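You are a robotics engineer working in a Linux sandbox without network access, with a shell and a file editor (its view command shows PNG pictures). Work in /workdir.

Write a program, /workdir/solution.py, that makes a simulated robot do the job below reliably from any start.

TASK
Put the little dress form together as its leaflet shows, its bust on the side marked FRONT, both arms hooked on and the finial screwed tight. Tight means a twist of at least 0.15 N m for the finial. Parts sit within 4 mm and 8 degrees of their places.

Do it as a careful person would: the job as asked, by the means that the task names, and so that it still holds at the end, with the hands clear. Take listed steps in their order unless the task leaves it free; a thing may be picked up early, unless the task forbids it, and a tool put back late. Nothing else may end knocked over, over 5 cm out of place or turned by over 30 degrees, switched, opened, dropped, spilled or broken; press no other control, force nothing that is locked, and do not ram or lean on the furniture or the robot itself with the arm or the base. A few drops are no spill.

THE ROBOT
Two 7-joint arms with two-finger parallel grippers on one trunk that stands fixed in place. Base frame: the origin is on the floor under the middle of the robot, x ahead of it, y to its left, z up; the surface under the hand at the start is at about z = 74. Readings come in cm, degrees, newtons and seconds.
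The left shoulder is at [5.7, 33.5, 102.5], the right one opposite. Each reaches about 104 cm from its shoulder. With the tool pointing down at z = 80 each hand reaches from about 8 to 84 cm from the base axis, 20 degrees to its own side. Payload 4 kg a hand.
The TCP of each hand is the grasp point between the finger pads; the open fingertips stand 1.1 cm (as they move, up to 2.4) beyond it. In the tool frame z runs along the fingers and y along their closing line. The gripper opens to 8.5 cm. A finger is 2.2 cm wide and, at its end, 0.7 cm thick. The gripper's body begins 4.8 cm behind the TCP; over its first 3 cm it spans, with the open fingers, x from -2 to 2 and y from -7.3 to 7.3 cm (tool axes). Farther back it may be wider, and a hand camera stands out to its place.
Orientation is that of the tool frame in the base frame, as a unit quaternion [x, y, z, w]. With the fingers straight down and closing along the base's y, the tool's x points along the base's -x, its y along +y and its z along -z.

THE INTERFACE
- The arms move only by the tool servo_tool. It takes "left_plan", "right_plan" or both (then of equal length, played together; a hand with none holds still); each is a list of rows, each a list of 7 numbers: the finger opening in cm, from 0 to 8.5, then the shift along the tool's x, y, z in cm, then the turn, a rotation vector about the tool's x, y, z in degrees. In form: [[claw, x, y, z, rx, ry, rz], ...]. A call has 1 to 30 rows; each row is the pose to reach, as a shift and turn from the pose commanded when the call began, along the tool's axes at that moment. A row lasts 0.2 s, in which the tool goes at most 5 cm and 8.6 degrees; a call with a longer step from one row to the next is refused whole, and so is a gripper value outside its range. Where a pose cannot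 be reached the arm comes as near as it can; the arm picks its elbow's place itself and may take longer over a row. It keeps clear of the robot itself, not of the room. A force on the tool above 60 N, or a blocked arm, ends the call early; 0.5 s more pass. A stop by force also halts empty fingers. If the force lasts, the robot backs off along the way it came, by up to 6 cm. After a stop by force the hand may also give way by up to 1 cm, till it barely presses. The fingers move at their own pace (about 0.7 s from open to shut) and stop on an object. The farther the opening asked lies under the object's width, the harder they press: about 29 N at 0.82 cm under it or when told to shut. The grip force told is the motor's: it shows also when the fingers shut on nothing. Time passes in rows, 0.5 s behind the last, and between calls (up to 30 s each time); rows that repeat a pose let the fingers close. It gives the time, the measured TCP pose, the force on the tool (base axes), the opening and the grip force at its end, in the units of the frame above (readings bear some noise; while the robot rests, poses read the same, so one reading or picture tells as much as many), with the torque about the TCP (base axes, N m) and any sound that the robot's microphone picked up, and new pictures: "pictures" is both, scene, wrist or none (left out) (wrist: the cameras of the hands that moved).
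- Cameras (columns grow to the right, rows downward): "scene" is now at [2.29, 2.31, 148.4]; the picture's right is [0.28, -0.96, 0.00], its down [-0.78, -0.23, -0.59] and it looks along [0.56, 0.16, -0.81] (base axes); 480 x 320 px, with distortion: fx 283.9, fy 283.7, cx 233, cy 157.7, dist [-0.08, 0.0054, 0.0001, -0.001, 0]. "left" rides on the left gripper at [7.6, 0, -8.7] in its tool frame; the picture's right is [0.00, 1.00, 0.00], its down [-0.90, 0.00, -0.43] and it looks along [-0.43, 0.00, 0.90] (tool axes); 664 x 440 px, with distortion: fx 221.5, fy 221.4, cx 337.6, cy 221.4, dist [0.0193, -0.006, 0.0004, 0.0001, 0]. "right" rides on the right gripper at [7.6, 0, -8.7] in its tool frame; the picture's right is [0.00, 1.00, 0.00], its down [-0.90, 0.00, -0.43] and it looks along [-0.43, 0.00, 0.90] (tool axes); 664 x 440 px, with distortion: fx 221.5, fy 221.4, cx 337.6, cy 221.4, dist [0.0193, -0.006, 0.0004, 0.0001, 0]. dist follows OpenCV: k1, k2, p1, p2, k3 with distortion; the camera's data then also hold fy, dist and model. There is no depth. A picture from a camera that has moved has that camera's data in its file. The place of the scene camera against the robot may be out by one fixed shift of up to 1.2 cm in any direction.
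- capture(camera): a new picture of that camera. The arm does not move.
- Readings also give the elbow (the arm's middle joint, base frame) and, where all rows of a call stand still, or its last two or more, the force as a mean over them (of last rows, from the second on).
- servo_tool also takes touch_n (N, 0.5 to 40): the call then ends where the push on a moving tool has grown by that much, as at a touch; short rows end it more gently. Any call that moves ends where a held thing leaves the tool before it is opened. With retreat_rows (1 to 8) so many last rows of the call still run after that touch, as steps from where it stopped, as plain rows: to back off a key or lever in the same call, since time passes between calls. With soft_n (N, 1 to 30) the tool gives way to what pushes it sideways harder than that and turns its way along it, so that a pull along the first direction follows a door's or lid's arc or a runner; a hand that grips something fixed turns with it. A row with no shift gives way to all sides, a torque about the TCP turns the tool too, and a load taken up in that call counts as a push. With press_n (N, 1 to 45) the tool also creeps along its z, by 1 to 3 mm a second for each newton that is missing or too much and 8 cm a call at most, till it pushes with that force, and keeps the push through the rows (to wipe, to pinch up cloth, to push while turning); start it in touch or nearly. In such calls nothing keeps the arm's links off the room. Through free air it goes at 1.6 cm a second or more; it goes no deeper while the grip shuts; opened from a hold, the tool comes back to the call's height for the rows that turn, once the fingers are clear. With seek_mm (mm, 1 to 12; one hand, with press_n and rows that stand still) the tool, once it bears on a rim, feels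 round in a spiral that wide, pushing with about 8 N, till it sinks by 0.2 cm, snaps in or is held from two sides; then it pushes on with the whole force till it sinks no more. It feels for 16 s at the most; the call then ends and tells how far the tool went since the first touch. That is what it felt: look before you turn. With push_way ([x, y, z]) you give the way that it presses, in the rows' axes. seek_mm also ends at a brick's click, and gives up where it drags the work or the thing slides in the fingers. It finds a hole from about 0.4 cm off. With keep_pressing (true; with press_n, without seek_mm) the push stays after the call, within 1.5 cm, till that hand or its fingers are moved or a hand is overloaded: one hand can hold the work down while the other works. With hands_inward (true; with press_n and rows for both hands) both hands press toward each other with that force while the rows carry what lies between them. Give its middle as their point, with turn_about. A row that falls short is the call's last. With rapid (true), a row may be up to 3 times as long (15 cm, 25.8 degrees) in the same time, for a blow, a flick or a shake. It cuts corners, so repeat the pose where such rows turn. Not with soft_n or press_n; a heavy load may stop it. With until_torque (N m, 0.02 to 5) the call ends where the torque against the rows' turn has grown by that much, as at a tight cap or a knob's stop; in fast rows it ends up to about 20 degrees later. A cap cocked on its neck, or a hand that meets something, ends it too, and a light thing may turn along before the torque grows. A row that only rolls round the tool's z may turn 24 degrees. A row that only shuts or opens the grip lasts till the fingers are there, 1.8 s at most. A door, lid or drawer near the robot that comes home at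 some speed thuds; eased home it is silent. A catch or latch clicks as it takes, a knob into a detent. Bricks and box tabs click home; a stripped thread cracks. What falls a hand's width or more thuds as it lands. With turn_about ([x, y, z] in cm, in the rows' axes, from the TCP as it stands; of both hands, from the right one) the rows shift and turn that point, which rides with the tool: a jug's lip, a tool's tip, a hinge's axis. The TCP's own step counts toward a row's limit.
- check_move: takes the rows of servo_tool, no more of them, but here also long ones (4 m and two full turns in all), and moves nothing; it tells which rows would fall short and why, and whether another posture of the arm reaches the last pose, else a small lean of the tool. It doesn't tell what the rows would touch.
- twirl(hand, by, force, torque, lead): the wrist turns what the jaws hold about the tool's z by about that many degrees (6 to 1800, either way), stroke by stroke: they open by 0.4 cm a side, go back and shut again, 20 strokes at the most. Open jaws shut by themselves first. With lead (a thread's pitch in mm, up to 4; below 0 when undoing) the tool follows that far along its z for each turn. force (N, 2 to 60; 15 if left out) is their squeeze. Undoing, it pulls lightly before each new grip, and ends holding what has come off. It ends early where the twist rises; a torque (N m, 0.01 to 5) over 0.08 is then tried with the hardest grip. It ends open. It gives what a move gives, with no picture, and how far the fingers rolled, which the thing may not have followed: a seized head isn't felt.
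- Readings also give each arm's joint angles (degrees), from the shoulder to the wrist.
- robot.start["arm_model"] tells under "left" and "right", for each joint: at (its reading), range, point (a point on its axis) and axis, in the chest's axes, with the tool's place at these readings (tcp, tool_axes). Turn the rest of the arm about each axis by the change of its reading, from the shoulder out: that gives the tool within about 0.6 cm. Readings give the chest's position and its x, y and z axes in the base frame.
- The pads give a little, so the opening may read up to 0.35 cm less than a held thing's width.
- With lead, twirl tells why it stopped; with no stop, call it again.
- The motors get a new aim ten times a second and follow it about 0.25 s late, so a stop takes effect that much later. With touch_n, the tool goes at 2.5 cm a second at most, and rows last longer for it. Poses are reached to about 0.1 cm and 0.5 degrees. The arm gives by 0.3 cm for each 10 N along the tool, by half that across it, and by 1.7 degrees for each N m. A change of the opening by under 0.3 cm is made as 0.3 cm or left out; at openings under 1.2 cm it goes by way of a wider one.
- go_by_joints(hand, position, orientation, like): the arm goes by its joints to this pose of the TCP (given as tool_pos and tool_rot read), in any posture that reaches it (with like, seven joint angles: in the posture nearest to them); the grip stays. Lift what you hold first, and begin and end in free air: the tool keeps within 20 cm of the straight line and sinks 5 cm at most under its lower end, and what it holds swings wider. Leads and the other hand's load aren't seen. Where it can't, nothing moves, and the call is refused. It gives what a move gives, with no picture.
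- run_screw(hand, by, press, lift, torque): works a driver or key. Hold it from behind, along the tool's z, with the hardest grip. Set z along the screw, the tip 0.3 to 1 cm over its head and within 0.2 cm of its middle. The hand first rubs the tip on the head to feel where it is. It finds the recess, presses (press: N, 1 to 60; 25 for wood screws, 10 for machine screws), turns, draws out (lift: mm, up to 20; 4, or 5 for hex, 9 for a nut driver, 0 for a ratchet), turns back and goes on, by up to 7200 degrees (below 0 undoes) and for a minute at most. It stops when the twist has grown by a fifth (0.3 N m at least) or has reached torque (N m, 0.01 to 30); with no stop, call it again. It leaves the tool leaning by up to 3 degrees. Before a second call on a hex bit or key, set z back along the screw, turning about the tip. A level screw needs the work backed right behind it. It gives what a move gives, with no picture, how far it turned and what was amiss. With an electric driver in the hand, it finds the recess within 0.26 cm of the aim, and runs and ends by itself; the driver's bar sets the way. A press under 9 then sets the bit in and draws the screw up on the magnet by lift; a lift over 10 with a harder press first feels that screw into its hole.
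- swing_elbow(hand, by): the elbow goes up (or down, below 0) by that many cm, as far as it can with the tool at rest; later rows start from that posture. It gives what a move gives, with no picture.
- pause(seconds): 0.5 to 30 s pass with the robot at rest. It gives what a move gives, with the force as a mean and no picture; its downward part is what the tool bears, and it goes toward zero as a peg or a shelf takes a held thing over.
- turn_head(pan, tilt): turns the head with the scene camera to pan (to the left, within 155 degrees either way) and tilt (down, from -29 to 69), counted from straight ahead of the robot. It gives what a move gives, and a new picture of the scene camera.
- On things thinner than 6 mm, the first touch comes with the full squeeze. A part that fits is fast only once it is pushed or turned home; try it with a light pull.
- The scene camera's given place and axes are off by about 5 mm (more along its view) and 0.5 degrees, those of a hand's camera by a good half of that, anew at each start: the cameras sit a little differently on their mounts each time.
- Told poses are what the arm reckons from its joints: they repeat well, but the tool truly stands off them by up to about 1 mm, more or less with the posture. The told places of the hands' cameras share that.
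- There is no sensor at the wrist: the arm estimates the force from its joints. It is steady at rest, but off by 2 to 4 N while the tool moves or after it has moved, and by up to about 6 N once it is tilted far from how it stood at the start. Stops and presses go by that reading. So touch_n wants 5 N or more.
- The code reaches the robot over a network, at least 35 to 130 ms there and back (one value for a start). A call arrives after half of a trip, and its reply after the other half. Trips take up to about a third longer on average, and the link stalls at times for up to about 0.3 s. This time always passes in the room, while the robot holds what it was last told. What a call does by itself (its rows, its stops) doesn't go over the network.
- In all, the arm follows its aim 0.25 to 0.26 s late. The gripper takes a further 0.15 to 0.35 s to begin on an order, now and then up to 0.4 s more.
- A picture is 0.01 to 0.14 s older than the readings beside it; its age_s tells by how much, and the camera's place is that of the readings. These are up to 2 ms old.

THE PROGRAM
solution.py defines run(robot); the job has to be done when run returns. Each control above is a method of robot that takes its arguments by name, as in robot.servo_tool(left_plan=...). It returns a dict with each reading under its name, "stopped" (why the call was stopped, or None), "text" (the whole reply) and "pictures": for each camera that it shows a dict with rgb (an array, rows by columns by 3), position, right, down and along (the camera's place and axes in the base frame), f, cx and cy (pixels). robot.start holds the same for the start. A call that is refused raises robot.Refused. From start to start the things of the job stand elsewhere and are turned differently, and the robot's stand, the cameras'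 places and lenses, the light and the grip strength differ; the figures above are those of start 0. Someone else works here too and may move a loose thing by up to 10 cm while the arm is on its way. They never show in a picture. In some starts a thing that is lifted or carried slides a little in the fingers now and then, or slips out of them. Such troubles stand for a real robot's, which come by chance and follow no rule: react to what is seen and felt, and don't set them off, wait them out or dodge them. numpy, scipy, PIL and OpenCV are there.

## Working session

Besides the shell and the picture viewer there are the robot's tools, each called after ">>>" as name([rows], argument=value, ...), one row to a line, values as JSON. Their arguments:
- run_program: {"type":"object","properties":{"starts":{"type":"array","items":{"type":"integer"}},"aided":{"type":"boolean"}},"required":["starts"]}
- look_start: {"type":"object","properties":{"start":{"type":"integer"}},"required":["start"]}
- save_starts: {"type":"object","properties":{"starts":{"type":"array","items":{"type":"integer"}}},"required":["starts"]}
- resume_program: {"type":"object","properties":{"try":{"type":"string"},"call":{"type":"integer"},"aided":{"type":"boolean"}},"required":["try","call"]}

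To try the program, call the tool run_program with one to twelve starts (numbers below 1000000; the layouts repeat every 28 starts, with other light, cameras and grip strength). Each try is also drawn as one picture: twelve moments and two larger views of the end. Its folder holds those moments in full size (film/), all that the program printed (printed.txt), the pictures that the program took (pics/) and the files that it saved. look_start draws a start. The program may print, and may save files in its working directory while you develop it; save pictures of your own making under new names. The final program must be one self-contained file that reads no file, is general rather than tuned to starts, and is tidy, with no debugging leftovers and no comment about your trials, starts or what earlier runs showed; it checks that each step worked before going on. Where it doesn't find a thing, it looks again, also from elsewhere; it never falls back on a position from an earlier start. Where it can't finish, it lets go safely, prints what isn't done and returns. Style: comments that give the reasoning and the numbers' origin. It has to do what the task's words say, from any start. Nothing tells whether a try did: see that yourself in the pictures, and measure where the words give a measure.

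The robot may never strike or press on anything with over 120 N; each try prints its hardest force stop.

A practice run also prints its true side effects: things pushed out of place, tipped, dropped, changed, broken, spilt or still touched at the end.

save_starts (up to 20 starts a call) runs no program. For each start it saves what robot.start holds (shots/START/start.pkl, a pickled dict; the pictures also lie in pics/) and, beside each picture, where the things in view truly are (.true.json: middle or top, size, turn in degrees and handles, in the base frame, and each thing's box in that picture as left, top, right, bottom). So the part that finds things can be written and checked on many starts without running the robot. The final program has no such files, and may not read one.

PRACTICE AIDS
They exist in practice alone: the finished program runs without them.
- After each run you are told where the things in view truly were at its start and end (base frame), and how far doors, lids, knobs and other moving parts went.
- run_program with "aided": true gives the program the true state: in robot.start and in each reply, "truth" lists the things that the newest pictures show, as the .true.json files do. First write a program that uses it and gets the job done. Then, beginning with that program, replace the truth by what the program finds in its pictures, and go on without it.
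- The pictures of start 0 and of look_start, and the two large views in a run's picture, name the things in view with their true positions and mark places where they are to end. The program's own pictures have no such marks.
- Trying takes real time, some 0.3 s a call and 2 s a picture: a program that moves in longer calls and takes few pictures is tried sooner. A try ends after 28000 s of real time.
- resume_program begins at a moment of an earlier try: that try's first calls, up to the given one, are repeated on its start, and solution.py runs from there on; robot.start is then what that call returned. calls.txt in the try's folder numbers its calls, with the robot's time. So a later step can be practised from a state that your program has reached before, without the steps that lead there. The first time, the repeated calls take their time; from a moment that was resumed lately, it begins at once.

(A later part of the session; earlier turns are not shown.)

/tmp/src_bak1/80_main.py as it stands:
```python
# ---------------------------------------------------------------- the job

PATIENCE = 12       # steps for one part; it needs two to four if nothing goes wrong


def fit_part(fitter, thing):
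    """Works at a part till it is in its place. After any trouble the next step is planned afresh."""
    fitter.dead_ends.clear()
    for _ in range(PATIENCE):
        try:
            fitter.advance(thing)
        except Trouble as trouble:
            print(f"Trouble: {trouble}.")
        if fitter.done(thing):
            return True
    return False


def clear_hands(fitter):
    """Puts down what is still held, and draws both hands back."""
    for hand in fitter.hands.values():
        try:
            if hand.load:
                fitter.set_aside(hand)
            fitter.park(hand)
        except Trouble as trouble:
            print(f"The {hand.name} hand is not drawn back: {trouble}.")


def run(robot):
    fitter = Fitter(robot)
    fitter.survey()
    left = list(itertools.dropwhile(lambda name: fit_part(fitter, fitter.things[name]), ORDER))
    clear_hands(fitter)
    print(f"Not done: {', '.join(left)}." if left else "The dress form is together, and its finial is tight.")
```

```bash
cd /workdir && cat src/60_plan.py src/80_main.py
```

```text
# ---------------------------------------------------------------- choosing grasps and places

SPARE = 2.0         # the fingers open by this much more than a part's width,
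NARROW = 1.1        # and by this much where there is little room: five times the error of a close look
ABOVE = 2.5         # a part comes to the form this far over its entry
BACK_OFF = 6.0      # a hand that has let go draws back along its fingers by this much
DETOUR = 4.0        # what a second grasp costs, on the scale of the grasps' own costs
STROKE = 100.0      # the finial is turned by this much at a time, which the arms manage at full stretch

Seat = namedtuple("Seat", "host offset")       # a place on the form: the host's pose times the offset


def cheapest(candidates, price, enough=4, patience=150):
    """The best of (guess, item) pairs as (cost, item), or None.

    `price` gives what an item costs on top of its guess, inf if it will not do. That takes time,
    so the items are priced in the order of their guesses, till a few have turned out usable.
    """
    best, usable = None, 0
    for guess, item in sorted((c for c in candidates if c[0] < np.inf), key=lambda c: c[0])[:patience]:
        if usable == enough or (best and guess >= best[0]):
            break
        cost = guess + price(item)
        usable += cost < np.inf
        if cost < (best[0] if best else np.inf):
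            best = cost, item
    return best


class Planner(Watch):
    """Works out, from what is known now, how a part can get to its place."""

    def way_price(self, hand, poses, opening, points, least=0.5, fellow=None):
        """The price of leading a hand straight through these poses: it grows as the room shrinks."""
        line = [poses[0]] + [p for a, b in zip(poses, poses[1:]) for p in between(a, b, 1.5)]
        room, height = self.hand_clearance(line, opening, points)
        if room < least or height < 0 or self.posture_for(hand, poses, points, fellow) is None:
            return np.inf
        return 0.6 * max(0.0, 2.9 - room) + 5 * max(0.0, 0.8 - room)

    # ------------------------------------------------------------ on the table

    def table_way(self, solid, pose, grasp):
        """The tool over a part and at it, the fingertips kept 1.5 mm off the table."""
        tool = pose @ grasp.tool
        tips = min(put(tool, pad)[:, 2].min() for _, pad in pads(grasp.width) + pads(min(OPEN, grasp.width + SPARE)))
        tool = shift(z=np.clip(self.room.table + 0.15 - tips, 0, 0.4)) @ tool
        return [shift(z=max(5.0, put(pose, solid.points)[:, 2].max() + 2.5 - tips)) @ tool, tool]

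    def table_price(self, hand, thing, pose, grasp):
        poses = self.table_way(thing.solid, pose, grasp)
        if self.hand_clearance(between(*poses, 1.5), grasp.width + NARROW, put(pose, thing.solid.skin))[0] < 0.15:
            return np.inf
        return self.way_price(hand, poses, grasp.width + NARROW, self.obstacles(thing), 0.2)

    def spare(self, thing, poses, width):
        """How much wider than a part the fingers may open on this way."""
        room = self.hand_clearance(between(*poses, 1.5), width + NARROW, self.obstacles(thing))[0]
        return float(np.clip(NARROW + 2 * (room - 0.6), NARROW, SPARE))

    def picks(self, thing, pose, onward):
        """(guess, (hand, grasp)) for taking a part; `onward` gives the cost of what follows."""
        for hand in self.hands.values():
            for index, grasp in enumerate(GRASPS[thing.kind]):
                tool = pose @ grasp.tool
                if tool[2, 2] < -FLATTEST:
                    strain = hand.chain.strain(tool)
                    if strain < np.inf:
                        yield grasp.cost + strain + onward(hand, index), (hand, grasp)

    # ------------------------------------------------------------ on the form

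    def seats(self, thing):
        """The ways in which a part may sit on the form."""
        name, offset = SEATS[thing.kind]
        host = self.things[name]
        if thing.kind == "arm":
            taken = [t.pose[:3, 3] for t in self.things.values() if t.kind == "arm" and t.fitted]
            return [Seat(host, side @ offset) for side in (turn(), turn(z=180))
                    if all(np.linalg.norm((host.pose @ side @ offset)[:3, 3] - p) > SOCKET_Y for p in taken)]
        return [Seat(host, offset @ turn(z=spin)) for spin in range(0, 360, SYMMETRY[thing.kind] or 15)]

    def form_way(self, thing, seat, tool):
        """The tool over the form, with the part seated, at the ends of a stroke, and drawn back."""
        place = seat.host.pose @ seat.offset
        seated = [place @ turn(z=s * STROKE / 2) @ tool for s in ((0, 1, -1) if thing.kind == "finial" else (0,))]
        return [shift(z=way_in(thing.kind) + ABOVE) @ seated[0], *seated, seated[-1] @ shift(z=-BACK_OFF)]

    def choose_seat(self, hand, thing, tool, width):
        """(cost, seat) for a part that is held with the tool at this pose in its frame."""
        points = self.obstacles(thing)
        ways = [(seat, self.form_way(thing, seat, tool)) for seat in self.seats(thing)]
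        best = cheapest([(max(hand.chain.strain(pose) for pose in way[:-1]), (seat, way)) for seat, way in ways],
                        lambda item: self.way_price(hand, item[1], width + 1.2, points, 0.2), enough=2, patience=6)
        return best and (best[0], best[1][0])

    def seating_costs(self, thing):
        """A function that gives the cost of fitting a part with a hand and one of its grasps."""
        @functools.lru_cache(maxsize=None)
        def cost(hand, index):
            grasp = GRASPS[thing.kind][index]
            if not SYMMETRY[thing.kind]:        # a round part: the grasp's heading does not matter
                first = next(k for k, g in enumerate(GRASPS[thing.kind]) if np.allclose(g.tool[2], grasp.tool[2]))
                if first != index:
                    return cost(hand, first)
            best = grasp.final and self.choose_seat(hand, thing, grasp.tool, grasp.width)
            return best[0] if best else np.inf
        return cost

    def choose_turner(self):
        """(hand, grasp, seat) for turning the finial where it sits."""
        finial = self.things["finial"]
        styles = {g.cost: g for g in GRASPS["finial"] if g.final}.values()
        options = [(best[0] + grasp.cost, hand, grasp, best[1]) for hand in self.hands.values() for grasp in styles
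                   if (best := self.choose_seat(hand, finial, grasp.tool, grasp.width))]
        if not options:
            raise Trouble("no hand can turn the finial")
        return min(options, key=lambda option: option[0])[1:]

    @staticmethod
    def postures_along(hand, way):
        """The postures that an arm will go through, from where it is, on its way through these poses."""
        path = hand.chain.follow(hand.joints, [p for a, b in zip([hand.tool, *way], way) for p in between(a, b, 4.0, 15.0)])
        return hand.joints if path is None else path

    # ------------------------------------------------------------ ways round

    def choose_pick(self, thing):
        """(hand, grasp): if possible one that fits the part, else one that can pass it on."""
        seating = self.seating_costs(thing)

        def price(item):
            return self.table_price(item[0], thing, thing.pose, item[1])

        def price_with(onward):
            def total(item):
                cost = price(item)
                best = cost < np.inf and onward(item[0], thing, item[1], seating)
                return cost + best[0] if best else np.inf
            return total

        def detours(_, index):
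            return DETOUR * (1 if can_rest(thing.kind, GRASPS[thing.kind][index]) else 3)

        best = cheapest(self.picks(thing, thing.pose, seating), price)
        for count, onward in enumerate([self.choose_hand_over] * (thing.kind == "arm") + [self.choose_spot], 1):
            if best is None or best[0] > count * (DETOUR + 3):
                detour = cheapest(self.picks(thing, thing.pose, detours), price_with(onward), enough=2, patience=120)
                best = min(filter(None, (best, detour)), key=lambda b: b[0], default=None)
        if best is None:
            thing.pose = None       # perhaps it lies otherwise than is thought: it is looked at again
            raise Trouble(f"no way is found to take the {thing.name}")
        return best[1]

    def with_hand_over(self, thing, seating):
        """Like `seating`, but an arm, which never lies as it must be held, may change hands first."""
        finals = [index for index, grasp in enumerate(GRASPS[thing.kind]) if grasp.final]
        if thing.kind != "arm":
            return seating
        return lambda hand, _: DETOUR + min(seating(self.other(hand), index) for index in finals)

    def choose_spot(self, hand, thing, grasp, seating):
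        """(cost, pose): where to put a part down; with `seating`, so that it can then be taken the right way."""
        points, seating = self.obstacles(thing), seating and self.with_hand_over(thing, seating)
        fallen = not can_rest(thing.kind, grasp)
        if fallen:      # it is first laid so that it can be stood up
            seating = seating and (lambda _, index: 0 if can_rest(thing.kind, GRASPS[thing.kind][index]) else np.inf)
        tree, candidates = cKDTree(points[points[:, 2] < self.room.table + 12, :2]), []
        for down in rests(thing.kind, fallen):
            rest = resting(thing.kind, down)
            for x, y, yaw in itertools.product((44, 51, 58), range(-28, 29, 7), range(0, 360, 30)):
                pose = shift(x, y, self.room.table) @ turn(z=yaw) @ rest
                tool = pose @ grasp.tool
                if tool[2, 2] < -FLATTEST and hand.chain.strain(tool) < 3:
                    room = tree.query(put(pose, thing.solid.skin[::6])[:, :2])[0].min()
                    if room > 3:
                        after = min((guess for guess, _ in self.picks(thing, pose, seating)), default=np.inf) if seating else 0
                        candidates.append((hand.chain.strain(tool) + after + 0.3 * max(0, 8 - room), pose))

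        def price(pose):
            cost = self.table_price(hand, thing, pose, grasp)
            if not seating:
                return cost
            options = list(self.picks(thing, pose, seating))
            best = cost < np.inf and cheapest(options, lambda o: self.table_price(o[0], thing, pose, o[1]), 1, 6)
            return cost + best[0] - min(guess for guess, _ in options) if best else np.inf
        return cheapest(candidates, price, enough=3, patience=60)

    def choose_hand_over(self, giver, thing, grasp, seating):
        """(cost, (the giver's pose, the taker's grasp)) for passing a part from hand to hand.

        That is done low over the table, so that a part that slips has not far to fall.
        """
        taker, points, candidates = self.other(giver), self.obstacles(thing), []
        for index, theirs in enumerate(GRASPS[thing.kind]):
            if not theirs.final or seating(taker, index) == np.inf:
                continue
            across = inv(grasp.tool) @ theirs.tool
            room = self.hand_clearance_from(across, theirs.width, grasp.width)
            if room < 0.4:
                continue
            for head, tilt, roll in itertools.product((30, 60, 90), (20, 40, 60, 75), range(0, 360, 20)):
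                axes = lean(-giver.chain.side * head, tilt) @ turn(z=roll)
                if (axes @ across)[2, 2] < -0.15:
                    for place in itertools.product((43, 49), (-14, 0, 14), (85, 92)):
                        pose = placed(axes, place)
                        candidates.append((theirs.cost + seating(taker, index) + max(0, 1.5 - room) + (place[2] - 85) / 7
                                           + giver.chain.strain(pose) + taker.chain.strain(pose @ across)
                                           + max(pose[2, 2], (pose @ across)[2, 2]) + 1, (pose, theirs)))

        def price(item):
            pose, theirs = item
            part = pose @ inv(grasp.tool)
            ways = [pose, pose @ shift(z=-BACK_OFF)], [part @ theirs.tool @ shift(z=-BACK_OFF), part @ theirs.tool]
            if (min(min(self.hand_clearance(way, OPEN, points)) for way in ways) < 2.5
                    or self.load_clearance(thing.solid, [part], points) < 2.5):
                return np.inf
            joints = self.posture_for(giver, ways[0], points)
            return np.inf if joints is None else self.way_price(taker, ways[1], OPEN, points, 2.5, joints)
        return cheapest(candidates, price, enough=1, patience=400)

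    @staticmethod
    def hand_clearance_from(across, width, fellow_width):
        """The room between two hands, as one comes to the pose `across` in the other's frame."""
        shape, fellow = hand_at(width + SPARE), hand_at(fellow_width + 1.2).skin
        return min(shape.distance(put(inv(across @ shift(z=-back)), fellow), 3.0).min() for back in (0, 2, 4, 6))

    # ------------------------------------------------------------ where to watch from

    def viewpoint(self, watcher, way, groups, joint):
        """A pose from which the free hand sees the other one's work, square to that one's own view.

        The working hand will go through the poses `way`. Each of `groups` is a set of points of
        which a good share should be seen.
        """
        worker = self.other(watcher)
        line = [way[0]] + [p for a, b in zip(way, way[1:]) for p in between(a, b, 4.0, 25.0)]
        points = np.vstack([self.obstacles(beside=watcher), skins((hand_at(worker.gap + SPARE), p) for p in line)])
        fellow, screens = self.postures_along(worker, way), self.known() + worker.solids()
        own = unit((joint - (worker.tool @ worker.camera)[:3, 3]) * (1, 1, 0))
        candidates = []
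        for head, (tilt, flip), distance, rise in itertools.product(
                range(-135, 136, 15), ((20, False), (35, False), (50, False), (60, True), (78, True)), (16, 20, 25), (-18, 0, 12)):
            axes = lean(head, tilt, flip)
            sight = put(turn(z=head), (np.sin(dip := np.radians(tilt + (-25.5 if flip else 25.5) + rise)), 0, -np.cos(dip)))
            pose = placed(axes, joint - distance * sight - put(axes, watcher.camera[:3, 3]))
            candidates.append((watcher.chain.strain(pose) + 4 * (unit(sight * (1, 1, 0)) @ own) ** 2
                               + distance / 6 + 3 * sight[2] ** 2, pose))

        def price(pose):
            if min(self.hand_clearance([pose], OPEN, points)) < 2.9:
                return np.inf
            camera, cost = pose @ watcher.camera, 0.0
            for group in groups:
                local, rays = put(inv(camera), group), group - camera[:3, 3]
                depth = np.linalg.norm(rays, axis=1)
                seen = (np.abs(local[:, :2]) < local[:, 2:] * (1.3, 0.9)).all(1)
                for solid, at in screens + [(hand_at(OPEN, with_camera=False), pose)]:
                    seen &= solid.hit(put(inv(at), camera[:3, 3]), rays / depth[:, None] @ at[:3, :3])[0] > depth - 0.5
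                cost -= np.log(min(1.0, 0.05 + 2 * seen.mean()))
            return np.inf if self.posture_for(watcher, [pose], points, fellow) is None else cost
        best = cheapest(candidates, price, enough=40, patience=600)


# ---------------------------------------------------------------- the job

PATIENCE = 20       # steps for one part; it needs two to four if nothing goes wrong


def fit_part(fitter, thing):
    """Works at a part till it is in its place. After any trouble the next step is planned afresh."""
    failures, blocked = 0, False    # the failures count in a row, with the part in the hand
    for step in range(PATIENCE):
        if step % 5 == 0:           # by now things stand otherwise, so what failed may work
            fitter.dead_ends.clear()
        try:
            if blocked:
                blocked = False
                fitter.untangle()
            if failures == 3:       # it may sit otherwise than is thought: on the table it is seen afresh
                failures = 0
                fitter.set_aside(fitter.holder(thing))
            else:
                fitter.advance(thing)
        except Trouble as trouble:
            print(f"Trouble: {trouble}.")
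            failures, blocked = failures + 1, isinstance(trouble, Blocked)
        if not fitter.holder(thing):
            failures = 0
        if fitter.done(thing):
            return True
    return False


def clear_hands(fitter):
    """Puts down what is still held, and draws both hands back."""
    for _ in range(3):
        fitter.dead_ends.clear()
        try:
            for hand in fitter.hands.values():
                if hand.load:
                    fitter.untangle()
                    fitter.set_aside(hand)
            fitter.untangle()
            return
        except Trouble as trouble:
            print(f"Trouble in clearing the hands: {trouble}.")


def run(robot):
    fitter = Fitter(robot)
    try:
        fitter.survey()
    except Trouble as trouble:      # the parts that are still missing are sought again below
        print(f"Trouble: {trouble}.")
    left = list(itertools.dropwhile(lambda name: fit_part(fitter, fitter.things[name]), ORDER))
    clear_hands(fitter)
    print(f"Not done: {', '.join(left)}." if left else "The dress form is together, and its finial is tight.")
```

```bash
cd /workdir && cat src/70_work.py
```

```text
# ---------------------------------------------------------------- handling the parts

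TOUCH = 7.0         # N; the force reading wanders by up to 4 N on the move
ENTRY = 0.7         # a part is lined up this far over its entry
TIGHT = 0.15        # N m, from the task
PRESS = 0.65        # aiming this much too low presses with some 6.5 N, so that the foot does not turn along


class Fitter(Planner):
    """Takes the parts and puts them on the form."""

    tight = False

    def close_on(self, hand, grasp):
        """Shuts the fingers, and tells whether they stopped at the part's width."""
        self.grip(hand, 0.0)
        return abs(hand.gap - grasp.width + 0.1) < 0.35

    def take_charge(self, hand, thing, held, final):
        hand.load, hand.held, hand.width, hand.final, thing.pose = thing, held, hand.gap, final, None

    def let_go(self, hand, spare=NARROW):
        """Opens the fingers. Gives the part and the pose in which it was left."""
        thing, pose, hand.load = hand.load, hand.tool @ hand.held, None
        self.grip(hand, hand.width + spare)
        return thing, pose

    def pick(self, thing, hand, grasp):
        before = thing.pose
        self.grip(hand, OPEN)
        self.go_to(hand, *self.table_way(thing.solid, thing.pose, grasp))
        self.servo(hand, [hand.aim])
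        self.recheck(self.look(hand), thing)
        if np.linalg.norm(thing.middle - put(before, thing.solid.middle)) > 0.6:
            raise Moved(f"the {thing.name} has shifted")
        over, at = self.table_way(thing.solid, thing.pose, grasp)
        opening = grasp.width + self.spare(thing, (over, at), grasp.width)
        self.grip(hand, opening)
        self.move_free(hand, self.true_aim(hand, over))
        up = hand.aim
        stopped = self.move(hand, shift(z=at[2, 3] - hand.tool[2, 3]) @ up, 0.4, touch_n=TOUCH)
        if (stopped and hand.tool[2, 3] > at[2, 3] + 0.3) or not self.close_on(hand, grasp):
            found = "met something on the way down" if stopped else f"shut to {hand.gap:.1f} cm"
            on_edge = thing.kind == "pole" and abs(hand.gap - np.sqrt(2)) < 0.2      # its shaft's diagonal
            thing.pose = thing.pose @ turn(z=45) if on_edge else None
            self.dead_ends.append((hand, over))
            self.grip(hand, opening)
            self.move_free(hand, up)
            raise Moved(f"the fingers {found} at the {thing.name}")
        self.take_charge(hand, thing, inv(at) @ thing.pose, grasp.final)
        self.move_free(hand, up, 1.0)
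        self.check_grasp(hand, [self.look(hand)])

    def put_down(self, hand, pose):
        thing = hand.load
        over, at = self.table_way(thing.solid, pose, Grasp(inv(hand.held), hand.width, 0, False))
        self.go_to(hand, over, at)
        up = hand.aim
        self.move(hand, shift(z=0.6) @ at, 0.5, touch_n=TOUCH) or self.move(hand, shift(z=-0.15) @ at, 0.1, touch_n=TOUCH)
        _, left = self.let_go(hand, self.spare(thing, (over, at), hand.width))
        thing.pose = placed(pose, (*left[:2, 3], pose[2, 3]))
        self.move_free(hand, up, 1.0)
        self.grip(hand, OPEN)
        self.recheck(self.look(hand), thing)

    def set_aside(self, hand):
        """Puts the load down wherever there is room for it."""
        best = self.choose_spot(hand, hand.load, Grasp(inv(hand.held), hand.width, 0, False), None)
        if best is None:
            raise Trouble(f"no place is found for the {hand.load.name}")
        self.put_down(hand, best[1])

    def hand_over(self, giver, pose, grasp):
        thing, taker = giver.load, self.other(giver)
        self.go_to(giver, pose, pose @ shift(z=-BACK_OFF))
        self.grip(taker, OPEN)
        at = giver.tool @ giver.held @ grasp.tool
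        self.go_to(taker, at @ shift(z=-BACK_OFF), at, fellow=giver.joints)
        self.servo(taker, [taker.aim])
        if not self.check_grasp(giver, [self.look(giver), self.look(taker)]):
            raise Trouble(f"the {thing.name} is not seen as it should sit in the hand")
        self.take_hold(taker, thing, grasp, giver.tool @ giver.held @ grasp.tool)
        _, part = self.let_go(giver)
        self.take_charge(taker, thing, inv(taker.tool) @ part, grasp.final)
        self.move_free(giver, giver.aim @ shift(z=-BACK_OFF), 1.0)
        self.grip(giver, OPEN)
        self.check_grasp(taker, [self.look(taker), self.look(giver)])
        self.park(giver)

    # ------------------------------------------------------------ at the form

    def watch(self, worker, way, joint, *groups):
        """Brings the free hand's camera to where it sees the form, and these groups of points at a joint."""
        watcher = self.other(worker)
        groups = (*groups, skins((t.solid, t.pose) for t in self.things.values() if t.fitted))
        pose = self.viewpoint(watcher, way, [group[::len(group) // 60 + 1] for group in groups], joint)
        if pose is None:
            raise Trouble("the free hand finds no place to watch from")
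        self.grip(watcher, OPEN)
        self.go_to(watcher, pose, fellow=worker.joints)
        self.servo(watcher, [watcher.aim])

    def attend(self, hand, seat):
        """Brings the part over its seat, and the other hand's camera to the side of it."""
        thing = hand.load
        way = self.form_way(thing, seat, inv(hand.held))
        self.go_to(hand, *way)
        joint = (seat.host.pose @ seat.offset)[:3, 3] + (0 if thing.kind in ("pole", "arm") else way_in(thing.kind)) * UP
        host = put(seat.host.pose, seat.host.solid.skin)
        self.watch(hand, way, joint, skins(hand.carried()), host[np.argsort(np.linalg.norm(host - joint, axis=1))[:120]])

    def line_up(self, hand, seat):
        """Steers the part to stand just over its entry. Gives the way from there to the seat."""
        thing, watcher, planned = hand.load, self.other(hand), hand.held
        for attempt in range(5):
            views = [self.look(hand), self.look(watcher)]
            self.measure(views, seat.host, hand)
            place, part = seat.host.pose @ seat.offset, hand.tool @ hand.held
            if thing.kind in FRONTED and not attempt and better_reversed(thing.solid, part, views, self.known()) > 0.02:
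                hand.held = hand.held @ turn(z=180)
                raise Moved(f"the {thing.name} faces the other way")
            slid, turned_by = gap(planned, hand.held)
            if slid > 0.6 or turned_by > 6:
                raise Moved(f"the {thing.name} has shifted in the fingers")
            goal = place @ shift(z=way_in(thing.kind) + ENTRY)
            tip = (0, 0, -PEG if thing.kind == "arm" else 0)
            miss = put(goal, tip) - put(part, tip)
            self.note("miss", thing, miss, gap(part, goal))
            # The arm itself lands within about half a millimetre, so the demand eases as it tries.
            if np.linalg.norm(miss[:2]) < 0.05 + 0.025 * attempt and abs(miss[2]) < 0.3 and gap(part, goal)[1] < 1:
                return place[:3, 3] - part[:3, 3]
            if np.linalg.norm(miss) > ABOVE + 1.5:
                break
            self.move_free(hand, self.true_aim(hand, goal @ inv(hand.held)), 0.5)
        raise Moved(f"the {thing.name} does not come into line with the form")

    def press_home(self, hand, way):
        """Feels its way down, slowly at the entry and at the seat. Gives the height still left."""
        start, top, depth = hand.aim, hand.tool[2, 3], -way[2]
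        stages = [(2.2, 0.1), (depth - 0.5, 0.5)] if depth > 3.5 else []
        for down, step in stages + [(depth + 0.4, 0.1)]:
            if self.move(hand, shift(*(way * down / depth)) @ start, step, touch_n=2 * TOUCH):
                break
        left = hand.tool[2, 3] - (top - depth)
        if left < 0.25:
            self.move(hand, shift(z=-0.6) @ hand.aim, 0.05, touch_n=12)
        return left

    def start_thread(self, hand, way):
        """Sets the finial on its stud and gives it a first turn. Gives its height over the thread's start."""
        pole = self.things["pole"]
        # The arm yields by 0.75 mm a newton, so aiming 3 mm too low presses with 4 N.
        self.move(hand, shift(*(way + (THREAD - 0.3) * UP)) @ hand.aim, 0.1, touch_n=2 * TOUCH)
        axis = shift(*(hand.tool @ hand.held)[:3, 3])
        self.stroke(hand, axis, inv(axis) @ hand.aim, 0, -STROKE / 2)
        self.measure([self.look(hand), self.look(self.other(hand))], pole, hand)
        return (inv(pole.pose @ SEATS["finial"][1]) @ hand.tool @ hand.held)[2, 3] - THREAD

    def insert(self, hand, seat):
        thing, watcher = hand.load, self.other(hand)
        lower, over = (self.start_thread, THREAD) if thing.kind == "finial" else (self.press_home, 0.0)
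        self.attend(hand, seat)
        for _ in range(3):
            way, start = self.line_up(hand, seat), hand.aim
            try:
                left = lower(hand, way)
            except Slipped as trouble:      # once on the pole it may well have slid home: that is seen below
                print(f"On the form {trouble}.")
                self.grip(hand, hand.width + 1.2)
                break
            self.note("lowered", thing, left, hand.force)
            if left < (0.12 if over else 0.25):
                self.let_go(hand)
                break
            self.move_free(hand, placed(hand.aim, start[:3, 3]), 0.5)
            self.move_free(hand, start)
        else:
            self.move_free(hand, shift(z=ABOVE) @ start)
            raise Trouble(f"the {thing.name} sticks {left:.1f} cm over its place")
        # The pole is the same on all four sides, so its frame is made to follow the foot's.
        offset = SEATS["pole"][1] if thing.kind == "pole" else seat.offset
        thing.pose, thing.fitted = seat.host.pose @ offset @ shift(z=over), True
        self.move_free(hand, hand.aim @ shift(z=-BACK_OFF), 1.0)
        self.grip(hand, OPEN)
        if not self.measure([self.look(hand), self.look(watcher)], thing):
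            thing.pose, thing.fitted = None, False
            raise Moved(f"the {thing.name} is not seen on the form")
        self.park(watcher)      # it came last, so it leaves first: else the arms may shut each other in

    # ------------------------------------------------------------ screwing the finial down

    def stroke(self, hand, axis, tool, first, last):
        """Swings the tool round the z of `axis`. Twirl would need an upright hand, which is out of reach."""
        spins = np.linspace(first, last, int(abs(last - first) / 8.4) + 2)[1:]
        self.servo(hand, [axis @ turn(z=spin) @ tool for spin in spins])

    def take_hold(self, hand, thing, grasp, at):
        """Moves in along the fingers to the pose `at`, and shuts them on a part of the form."""
        self.grip(hand, grasp.width + SPARE)
        self.move_free(hand, self.true_aim(hand, at @ shift(z=-BACK_OFF + 1.5)))
        if self.move(hand, self.true_aim(hand, at), 0.4, touch_n=TOUCH) or not self.close_on(hand, grasp):
            self.draw_back(hand, grasp.width + SPARE, at)
            raise Trouble(f"the {hand.name} hand did not get hold of the {thing.name}")

    def draw_back(self, hand, opening, at=None):
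        self.grip(hand, opening)
        self.move_free(hand, (hand.aim if at is None else at) @ shift(z=-BACK_OFF), 1.0)
        self.grip(hand, OPEN)

    def screw_gap(self):
        """How far the finial is known to stand over its seat."""
        return (inv(self.things["pole"].pose @ SEATS["finial"][1]) @ self.things["finial"].pose)[2, 3]

    def run_down(self, hand, grasp, seat):
        """Turns the gripped finial stroke by stroke. Gives the greatest twist that one ended against."""
        height, twists = max(0.0, self.screw_gap()), [0.0]
        axis = placed(seat.host.pose @ seat.offset, self.things["finial"].pose[:3, 3] - height * UP)
        tool = turn(z=-STROKE / 2) @ shift(z=-height) @ inv(axis) @ hand.aim
        # A stroke ends slowly: a fast arm swings past its aim, and coming back it takes the twist off.
        spins = np.r_[np.linspace(STROKE / 2, 4 - STROKE / 2, 13), np.linspace(3.2, 0, 5) - STROKE / 2]
        sink = PITCH * STROKE / 360
        for _ in range(int(height / sink) + 12):
            height = max(0.0, height - sink)
            self.servo(hand, [axis @ turn(z=spin) @ shift(z=height - PRESS) @ tool for spin in (spins[0], *spins)])
            # The torque reads up to 0.3 N m off after a move, but its drop as the fingers open is true.
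            loaded = hand.torque[2]
            self.grip(hand, grasp.width + 1.0)
            twists.append(loaded - hand.torque[2])
            self.note("twist", self.things["finial"], twists[-1], height)
            if twists[-1] > TIGHT + 0.05 or sorted(twists)[-2] > TIGHT + 0.02:     # that drop scatters by 0.02
                break
            self.stroke(hand, axis, shift(z=height) @ tool, -STROKE / 2, STROKE / 2)
            if not self.close_on(hand, grasp):
                break
        self.things["finial"].pose = axis @ shift(z=height)
        return max(twists)

    def tighten(self):
        """Screws the finial down, and checks both its twist and that it has come onto the cap."""
        finial = self.things["finial"]
        hand, grasp, seat = self.choose_turner()

        def first_grip():
            return placed(seat.host.pose @ seat.offset, finial.pose[:3, 3]) @ turn(z=STROKE / 2) @ grasp.tool

        way = [first_grip() @ shift(z=-BACK_OFF), first_grip(), *self.form_way(finial, seat, grasp.tool)[3:]]
        self.go_to(hand, *way)
        self.watch(hand, way, finial.pose[:3, 3], put(finial.pose, finial.solid.skin))
        self.check_finial()
        self.take_hold(hand, finial, grasp, first_grip())
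        try:
            twist = self.run_down(hand, grasp, seat)
        finally:
            self.draw_back(hand, grasp.width + 1.2)
        self.check_finial()
        self.tight = twist > TIGHT + 0.02 and self.screw_gap() < 0.15
        if not self.tight:
            raise Trouble(f"the finial stands {self.screw_gap():.2f} cm over the cap and takes {twist:.2f} N m")

    def check_finial(self):
        finial = self.things["finial"]
        if not self.measure([self.look(hand) for hand in self.hands.values()], finial):
            finial.pose, finial.fitted = None, False
            raise Moved("the finial is not seen on the form")

    # ------------------------------------------------------------ step by step

    def done(self, thing):
        return thing.fitted and (self.tight or thing.kind != "finial")

    def advance(self, thing):
        """Takes a part one step further from wherever it is."""
        if self.lost() or self.astray:
            self.find_lost()
            if thing in self.lost():
                raise Trouble(f"the {thing.name} is not found")
            if self.astray or self.things["foot"] in self.lost():
                raise Trouble("the foot is not found")
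        hand = self.holder(thing)
        if thing.fitted:
            self.tighten()
            return
        if hand is None:
            self.pick(thing, *self.choose_pick(thing))
            return
        grasp = Grasp(inv(hand.held), hand.width, 0, hand.final)
        if best := hand.final and self.choose_seat(hand, thing, grasp.tool, grasp.width):
            self.insert(hand, best[1])
        elif best := thing.kind == "arm" and self.choose_hand_over(hand, thing, grasp, self.seating_costs(thing)):
            self.hand_over(hand, *best[1])
        elif best := self.choose_spot(hand, thing, grasp, self.seating_costs(thing)):
            self.put_down(hand, best[1])
        else:
            raise Trouble(f"no way is found to go on with the {thing.name}")
```

```bash
cd /workdir && cat src/50_eyes.py src/24_survey.py
```

```text
# ---------------------------------------------------------------- keeping track of the parts

TABLE = 74.0
# Where the left hand looks from, as (x, y, z, head, tilt, flip); the right hand mirrors them. The
# hand turns by half a turn on the way, which tells a camera's errors from a part's place.
STATIONS = [(50, 20, 102, 90, 0, False), (67, 27, 100, 0, 25, True), (66, 6, 98, 0, 30, True), (52, 8, 96, 180, 0, False)]
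SHIFTS = [(0, 0, 0), (3, -5, 2), (-9, 16, 3), (6, 12, 0)]       # of those places, from one round to the next


class Moved(Trouble):
    """Something is not where it was last seen."""


class Watch(Rig):
    """Finds the parts, and looks at them again whenever it matters."""

    astray = False      # the form has been moved, and is not found again yet
    rounds = 0          # how often the table has been looked over

    def loads(self):
        return [pair for hand in self.hands.values() for pair in hand.carried()]

    def holder(self, thing):
        return next((hand for hand in self.hands.values() if hand.load is thing), None)

    def lost(self):
        return [thing for thing in self.things.values() if thing.pose is None and not self.holder(thing)]

    def sweep(self, hand, stations):
        """Pictures from high over the table. A station gives way to the form and the other hand."""
        views, side = [], hand.chain.side
        self.grip(hand, OPEN)
        for x, y, z, head, tilt, flip in stations:
            points = self.obstacles(beside=hand)
            poses = (placed(lean(side * head, tilt, flip), (x - back, side * (y + out), z + rise))
                     for back, out, rise in ((0, 0, 0), (0, 0, 6), (0, 8, 4), (8, 4, 6), (8, 14, 6), (16, 8, 6)))
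            pose = next((p for p in poses if self.hand_clearance([p], OPEN, points)[0] > 2.9
                         and self.posture_for(hand, [p], points) is not None), None)
            try:
                if pose is not None:
                    self.go_to(hand, pose)
                    self.servo(hand, [hand.aim])
                    views.append(self.look(hand))
            except Trouble as trouble:
                print(f"A viewpoint is left out: {trouble}.")
        self.park(hand)
        return views

    def look_over(self):
        """Pictures of the whole table by the hands that are free, from other places than the last time."""
        offset = SHIFTS[self.rounds % len(SHIFTS)]
        self.rounds += 1
        stations = [(*np.add(station[:3], offset), *station[3:]) for station in STATIONS]
        return [view for hand in self.hands.values() if not hand.load for view in self.sweep(hand, stations)]

    def look_round(self, thing):
        """Pictures of a part from close by and from all sides."""
        x, y, z = thing.middle
        hand = self.hands["left" if y > 0 else "right"]
        hand = self.other(hand) if hand.load else hand
        stations = [(x, y * hand.chain.side, 2 * z - TABLE + 6, head, tilt, False)
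                    for head, tilt in ((-75, 25), (0, 25), (75, 15), (180, 0))]
        return self.sweep(hand, stations)

    def find(self, views, hull, may_have_fallen=False):
        """Seeks all lost parts in these views, the large ones first."""
        for thing in self.lost():
            thing.pose = search(thing.kind, thing.solid, hull, views, self.room.cells, self.known() + self.loads(),
                                FALLEN.get(thing.kind, ()) if may_have_fallen or thing.kind == "pole" else ())

    def find_form(self, views):
        """Seeks the form, which was moved, in these views."""
        x, y, _ = self.things["foot"].middle
        cells = self.room.cells & (np.hypot(GRID_X[:, None] - x, GRID_Y - y) < 14)
        pose = search("foot", self.form(), Hull(views, TABLE, self.loads()), views, cells, self.loose() + self.loads())
        self.astray = pose is None
        if pose is not None:
            self.shift_form(pose)

    def survey(self):
        """Maps the table, finds the parts, and calibrates both hands' cameras on them."""
        views = [self.view_of(hand, self.robot.start["pictures"][hand.name]) for hand in self.hands.values()]
        mounts = [hand.mount for hand in self.hands.values()]
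        adjust([], views, (12, 8, 5, 3), mounts=mounts)
        self.room = Room(Hull(views, TABLE))
        while self.lost() and self.rounds < len(SHIFTS):
            views += self.look_over()
            hull = Hull(views, TABLE)
            self.room = Room(hull)
            self.find(views, hull, may_have_fallen=self.rounds > 1)
        found = [thing for thing in self.things.values() if thing.pose is not None]
        fits = [on_table(thing.kind, thing.pose) for thing in found]
        for fit in fits:
            fit.slack[2] = 0.2
        adjust(fits, views, (4, 3, 2, 2), mounts=mounts)
        for thing, fit in zip(found, fits):
            thing.pose = fit.pose
        self.room.note_clutter(Hull(views, TABLE), self.known())

    def find_lost(self):
        """Looks the table over again. Which way up a part lies is settled by a second, closer look."""
        lost, views = self.lost(), self.look_over()
        if self.astray:
            self.find_form(views)
        screens = [(t.solid, t.pose) for t in self.things.values() if t.fitted and t.pose is not None] + self.loads()
        self.find(views, Hull(views, TABLE, screens), may_have_fallen=True)
        for thing in lost:
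            if thing.pose is not None and thing.kind in ("hip", "bust", "finial"):
                views += self.look_round(thing)
                thing.pose = None
                self.find(views, Hull(views, TABLE, screens), may_have_fallen=True)

    def recheck(self, view, wanted):
        """Sees whether a part, and the loose ones around it, still lie where they lay."""
        place, gone = wanted.middle, []
        for thing in self.things.values():
            if thing.pose is None or thing.fitted or np.linalg.norm(thing.middle - place) > 25:
                continue
            fit = on_table(thing.kind, thing.pose, 0.3 if thing is wanted else 0.15)
            adjust([fit], [view], (6, 4, 2, 2) if thing is wanted else (4, 2), self.known(thing) + self.loads())
            self.note("recheck", thing, fit)
            if fit.seen > 20 and fit.support < (0.45 if thing is wanted else 0.25):
                gone.append(thing)
            elif thing is wanted:
                thing.pose = fit.pose
        for thing in gone:
            thing.pose = None
        if gone:
            raise Moved(f"the {' and the '.join(thing.name for thing in gone)} is no longer where it lay")

    # ------------------------------------------------------------ the form, and what a hand holds

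    def form(self, *but):
        """The parts fitted so far as one solid, in the foot's frame."""
        to_foot = inv(self.things["foot"].pose)
        return Solid([(material, put(to_foot @ thing.pose, corners)) for thing in self.things.values()
                      if thing.fitted and thing not in but for material, corners in thing.solid.pieces])

    def shift_form(self, pose):
        change = pose @ inv(self.things["foot"].pose)
        for thing in self.things.values():
            if thing.fitted:
                thing.pose = clean(change @ thing.pose)

    def loose(self):
        return self.known(*[thing for thing in self.things.values() if thing.fitted])

    def in_hand(self, hand, views, others, roll=1.0):
        """A fit of the hand's load. The pads hold it across: it can slide and turn between them,
        and roll about its own z by some `roll` degrees."""
        pose = hand.tool @ hand.held
        about = hand.tool @ shift(z=fingertip(hand.gap) - 1) @ turn(y=np.degrees(np.arctan2(*hand.held[[0, 2], 2])))
        best = Fit(hand.load.solid, pose, about, [0.25, 0.12, 0.25, 1.5, 3, roll])
        adjust([best], views, (6, 4, 3, 2), others)
        # Once the part has slid, edges of the background lie nearer than its own: so start elsewhere too.
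        for far, enough in ((0.4, 0.72), (0.9, 0.5), (1.6, 0.4)):
            for x, z, pitch in np.vstack([np.eye(3), -np.eye(3)]) * far if best.support < enough else ():
                fit = Fit(hand.load.solid, pose, about, [1.5 * far, 0.12, 1.5 * far, 1.5, 15 * far, roll])
                fit.change[[0, 2, 4]] = x, z, 12 * pitch
                adjust([fit], views, (16 * far, 10 * far, 3, 2), others)
                if fit.support > best.support + 0.03:
                    best = fit
        self.note("in hand", hand.load, best)
        return best

    def check_grasp(self, hand, views):
        """Measures how the load sits in the hand. An arm is round, and rolls as the fingers shut."""
        fit = self.in_hand(hand, views, self.known(), 8.0 if hand.load.kind == "arm" and len(views) > 1 else 1.5)
        if fit.support > 0.35:
            hand.held = inv(hand.tool) @ fit.pose
        return fit.support > 0.35

    def measure(self, views, host, hand=None):
        """Measures the form, its part `host` and a hand's load in the same views.

        The cameras' errors then hardly enter into how they stand to one another. Tells whether
        the host is seen where it belongs.
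        """
        foot, others = self.things["foot"], self.loose()
        whole = Fit(self.form(), foot.pose, foot.pose, (0.6, 0.6, 0.05, 0.05, 0.05, 3))
        drifts = [view.drift for view in views[1:]]
        adjust([whole], views, (8, 5, 3), others + self.loads(), drifts=drifts)
        self.note("form", foot, whole)
        if whole.support < 0.35:
            self.find_form(views)
            raise Moved("the form is no longer where it stood")
        self.shift_form(whole.pose)
        fits = [Fit(host.solid, host.pose, host.pose, (0.1, 0.1, 0.3 if host.kind == "finial" else 0.05, 0.3, 0.3, 2))]
        if hand:
            fits.append(self.in_hand(hand, views, self.known()))
        adjust(fits, views, (5, 3, 2, 2), self.known(host), drifts=drifts)
        self.note("host", host, fits[0])
        host.pose = fits[0].pose
        if hand:
            self.note("load", hand.load, fits[1])
            if fits[1].support < 0.3:
                raise Trouble(f"the {hand.load.name} is not seen as it should sit in the hand")
            hand.held = inv(hand.tool) @ fits[1].pose
        return fits[0].support > 0.35 or fits[0].seen < 15

    def note(self, *details):
        pass


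# ---------------------------------------------------------------- finding things on the table

CELL = 0.4
GRID_X, GRID_Y = np.arange(26, 100, CELL), np.arange(-76, 72, CELL)
PART_LEVELS = (0.6, 1.5, 2.2, 3.8, 5.5, 7.4)        # heights over the table at which shapes are compared
LEVELS = (0.0, *PART_LEVELS, 10, 13, 16, 20)


class Hull:
    """What the views show of the space over the table, level by level.

    A place is empty if any view sees the table's colour through it. `full` is 1 elsewhere,
    `looks[material]` tells how much a place looks like that material in the views that see it.
    """

    def __init__(self, views, table, screens=()):
        self.table = table
        x, y = np.meshgrid(GRID_X, GRID_Y, indexing="ij")
        self.places = np.stack([np.stack([x, y, np.full_like(x, table + h)], -1) for h in LEVELS])
        shape = self.places.shape[:3]
        self.full, self.count, looks = np.ones(shape), np.zeros(shape), np.zeros((4, *shape))
        for view in views:
            relative = cv2.GaussianBlur(view.rgb, (0, 0), 0.8) / view.cloth
            layers = np.dstack([resemblance(relative, m) for m in (FABRIC, WOOD, BRASS, STEEL, CLOTH)])
            layers[..., 4] = cv2.erode(cv2.GaussianBlur(layers[..., 4], (0, 0), 0.7), np.ones((2, 2)))
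            pixels, inside = view.project(self.places)
            column, row = np.round(pixels[inside]).astype(int).T
            inside[inside] = free = ~covered(view, [*view.hides, *screens], 4)[row, column]
            values = layers[row[free], column[free]]
            self.full[inside] = np.minimum(self.full[inside], 1 - values[:, 4])
            looks[:, inside] += values[:, :4].T
            self.count[inside] += 1
        self.looks = looks / np.maximum(self.count, 1)

    def near(self, solid, pose, margin):
        """The cells over which a solid lies, or comes within `margin` of."""
        mask = np.ones(self.full.shape[1:], bool)
        i, j = np.round((put(pose, solid.skin)[:, :2] - (GRID_X[0], GRID_Y[0])) / CELL).astype(int).T
        mask[i.clip(0, len(GRID_X) - 1), j.clip(0, len(GRID_Y) - 1)] = False
        return ndimage.distance_transform_edt(mask) * CELL <= margin

    def matches(self, kind, down, allowed, taken):
        """The likeliest poses of a part that rests one way up, with its middle over `allowed` cells.

        A pose scores for cells inside the shape that are full and of the right material, and
        loses for full cells just around it. Cells that are `taken` by other parts do neither.
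        """
        solid, found = SHAPES[kind], []
        rows, columns = (np.flatnonzero(allowed.any(axis)) for axis in (1, 0))
        if not len(rows):
            return []
        half = int(solid.radius / CELL) + 5
        window = np.s_[max(0, rows[0] - half):rows[-1] + half, max(0, columns[0] - half):columns[-1] + half]
        span = np.arange(-half, half + 1) * CELL
        full = (self.full * (self.count > 0) * ~taken)[(slice(None), *window)].astype(np.float32)
        rest, pairs, inner, outer = resting(kind, down), [], 0, 0
        for level, h in enumerate(PART_LEVELS, 1):
            points = put(inv(rest), np.array(list(itertools.product(span, span, [h]))))
            distance = solid.distance(points).reshape(len(span), -1)
            if distance.min() > 0:
                continue
            for material in set(solid.materials) - {DARK}:
                inside = solid.distance(points, material=material).reshape(distance.shape) <= 0.05
                if inside.any():
                    pairs.append((full[level] * (0.3 + 0.7 * self.looks[material, level][window]), inside, True))
                    inner += inside.sum()
            around = (ndimage.distance_transform_edt(distance > 0.05) * CELL - 1.0) ** 2 < 0.25
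            pairs.append((full[level], around, False))
            outer += around.sum()
        period = 360 if down != STANDING else SYMMETRY[kind] or 1
        for yaw in np.arange(0, period, 4 if kind == "pole" else 12):
            spin = cv2.getRotationMatrix2D((half, half), float(yaw), 1.0)
            score = sum(cv2.filter2D(image.astype(np.float32), -1,
                                     cv2.warpAffine(mask.astype(np.float32), spin, mask.shape), borderType=0)
                        / (inner if inside else -1.6 * outer) for image, mask, inside in pairs)
            score = np.where(allowed[window], score, -1)
            for _ in range(2):
                i, j = np.unravel_index(score.argmax(), score.shape)
                place = self.places[0][window][i, j]
                found.append((float(score[i, j]), shift(*place) @ turn(z=yaw) @ rest))
                score[max(0, i - 6):i + 7, max(0, j - 6):j + 7] = -1
        best = []
        for score, pose in sorted(found, key=lambda f: -f[0]):
            if score > 0.15 and len(best) < 6 and all(
                    np.linalg.norm(put(pose, solid.middle) - put(p, solid.middle)) > 2 or gap(pose, p)[1] > 40
                    for _, p in best):
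                best.append((score, pose))
        return best


def covered(view, things, margin):
    """The pixels that these solids cover, or come within `margin` px of."""
    mask = np.zeros(view.rgb.shape[:2], np.uint8)
    for solid, pose in things:
        for corners in solid.corners:
            seen = put(inv(view.pose) @ pose, corners)
            if (seen[:, 2] > 0.3).sum() > 2:
                flat = seen[:, :2] / np.maximum(seen[:, 2:], 0.3)
                pixels = flat * view.focus + view.centre        # the lens bends by less than the margin
                cv2.fillConvexPoly(mask, cv2.convexHull(np.round(pixels).astype(np.int32)), 1)
    return cv2.dilate(mask, np.ones((2 * margin + 1,) * 2, np.uint8)) > 0


def best_views(views, point, count):
    """The views that show a place largest and clear of the hands."""
    def remoteness(view):
        pixel, inside = view.project(point[None], border=12)
        if not inside[0] or view.cast(view.to_flat(pixel), view.hides)[0][0] < np.inf:
            return np.inf
        sight = point - view.pose[:3, 3]
        return np.linalg.norm(sight) / (0.5 + max(0, -unit(sight)[2]))
    return [view for view in sorted(views, key=remoteness)[:count] if remoteness(view) < np.inf]


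def search(kind, solid, hull, views, allowed, others, fallen=()):
    """The best pose of a part among the hull's matches, or None if none is borne out by its edges.

    It is sought in its usual rests, and in the less likely ones `fallen`.
    """
    taken = np.zeros_like(allowed)
    for other in others:
        taken |= hull.near(*other, 0.3)
    best, best_score = None, 0
    matches = [(score, pose, 0.04 * (down in fallen)) for down in (*RESTS[kind], *fallen)
               for score, pose in hull.matches(kind, down, allowed & ~taken, taken)]
    for score, pose, doubt in matches:
        fit = on_table(kind, pose, solid=solid)
        seeing = best_views(views, put(pose, fit.solid.middle), 3)
        if seeing and score > 0.6 * max(match[0] for match in matches):
            adjust([fit], seeing, (6, 4, 3, 2), others)
            if fit.support > 0.45 and fit.support + 0.5 * score - doubt > best_score:
                best, best_score = fit.pose, fit.support + 0.5 * score - doubt
    if best is not None and kind in FRONTED and best[2, 2] > 0.95 and better_reversed(solid, best, views, others) > 0:
        return best @ turn(z=180)
    return best


class Room:
    """The table's height and bounds, and whatever stands on it that is not of the kit."""

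    LEAFLET_SLOPE = np.radians(55)      # the leaflets lean back at 52 degrees to the table

    def __init__(self, hull):
        self.table = hull.table
        blocked = ndimage.median_filter(hull.full[0], (9, 1)) > 0.5
        columns = blocked[(GRID_X > 35) & (GRID_X < 72)].mean(0)
        self.left = min(GRID_Y[(columns > 0.9) & (GRID_Y > 30)], default=GRID_Y[-1])
        # The free table ends at `back`, for each y. What juts out of a leaflet's foot for less than
        # 12 cm is a part that stands close to it. A leaflet counts 2 cm wider on each side.
        back = GRID_X[-1] - CELL * np.logical_and.accumulate(blocked[::-1]).sum(0)
        self.back = ndimage.minimum_filter1d(ndimage.grey_closing(back.clip(78), 31), 11)
        self.cells = (GRID_X[:, None] > 30) & (GRID_X[:, None] < np.minimum(self.back, 94)) & (GRID_Y < self.left - 1.5)
        self.clutter = np.zeros((0, 3))

    def note_clutter(self, hull, parts):
        """Keeps what is full in the hull and is no known part, as points to stay clear of.

        No part is sought there later on, so that none of those things is taken for one.
        """
        strange = self.cells & (GRID_X[:, None] < self.back - 0.8)
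        for solid, pose in parts:
            strange &= ~hull.near(solid, pose, 1.7)
        self.cells &= ~ndimage.binary_opening((hull.full[0] > 0.6) & strange, np.ones((5, 5)))
        full = np.logical_and.accumulate(hull.full[1:] > 0.6, axis=0) & strange
        full &= ndimage.binary_opening(full[0], np.ones((3, 3)))
        rim = full & ~ndimage.binary_erosion(full, np.ones((3, 5, 5)), border_value=0)
        rim[:, ::2] = rim[:, :, ::2] = False
        points = hull.places[1:][rim]
        self.clutter = np.vstack([points, points + 0.7 * UP])

    def distance(self, points):
        """Of each point: the distance from the table, and from the wall and the leaflets."""
        x, y, z = np.moveaxis(points, -1, 0)
        slope = self.LEAFLET_SLOPE
        behind = (np.interp(y, GRID_Y, self.back) - x) * np.sin(slope) + (z - self.table) * np.cos(slope)
        return z - self.table, np.minimum(behind, self.left - y)
```

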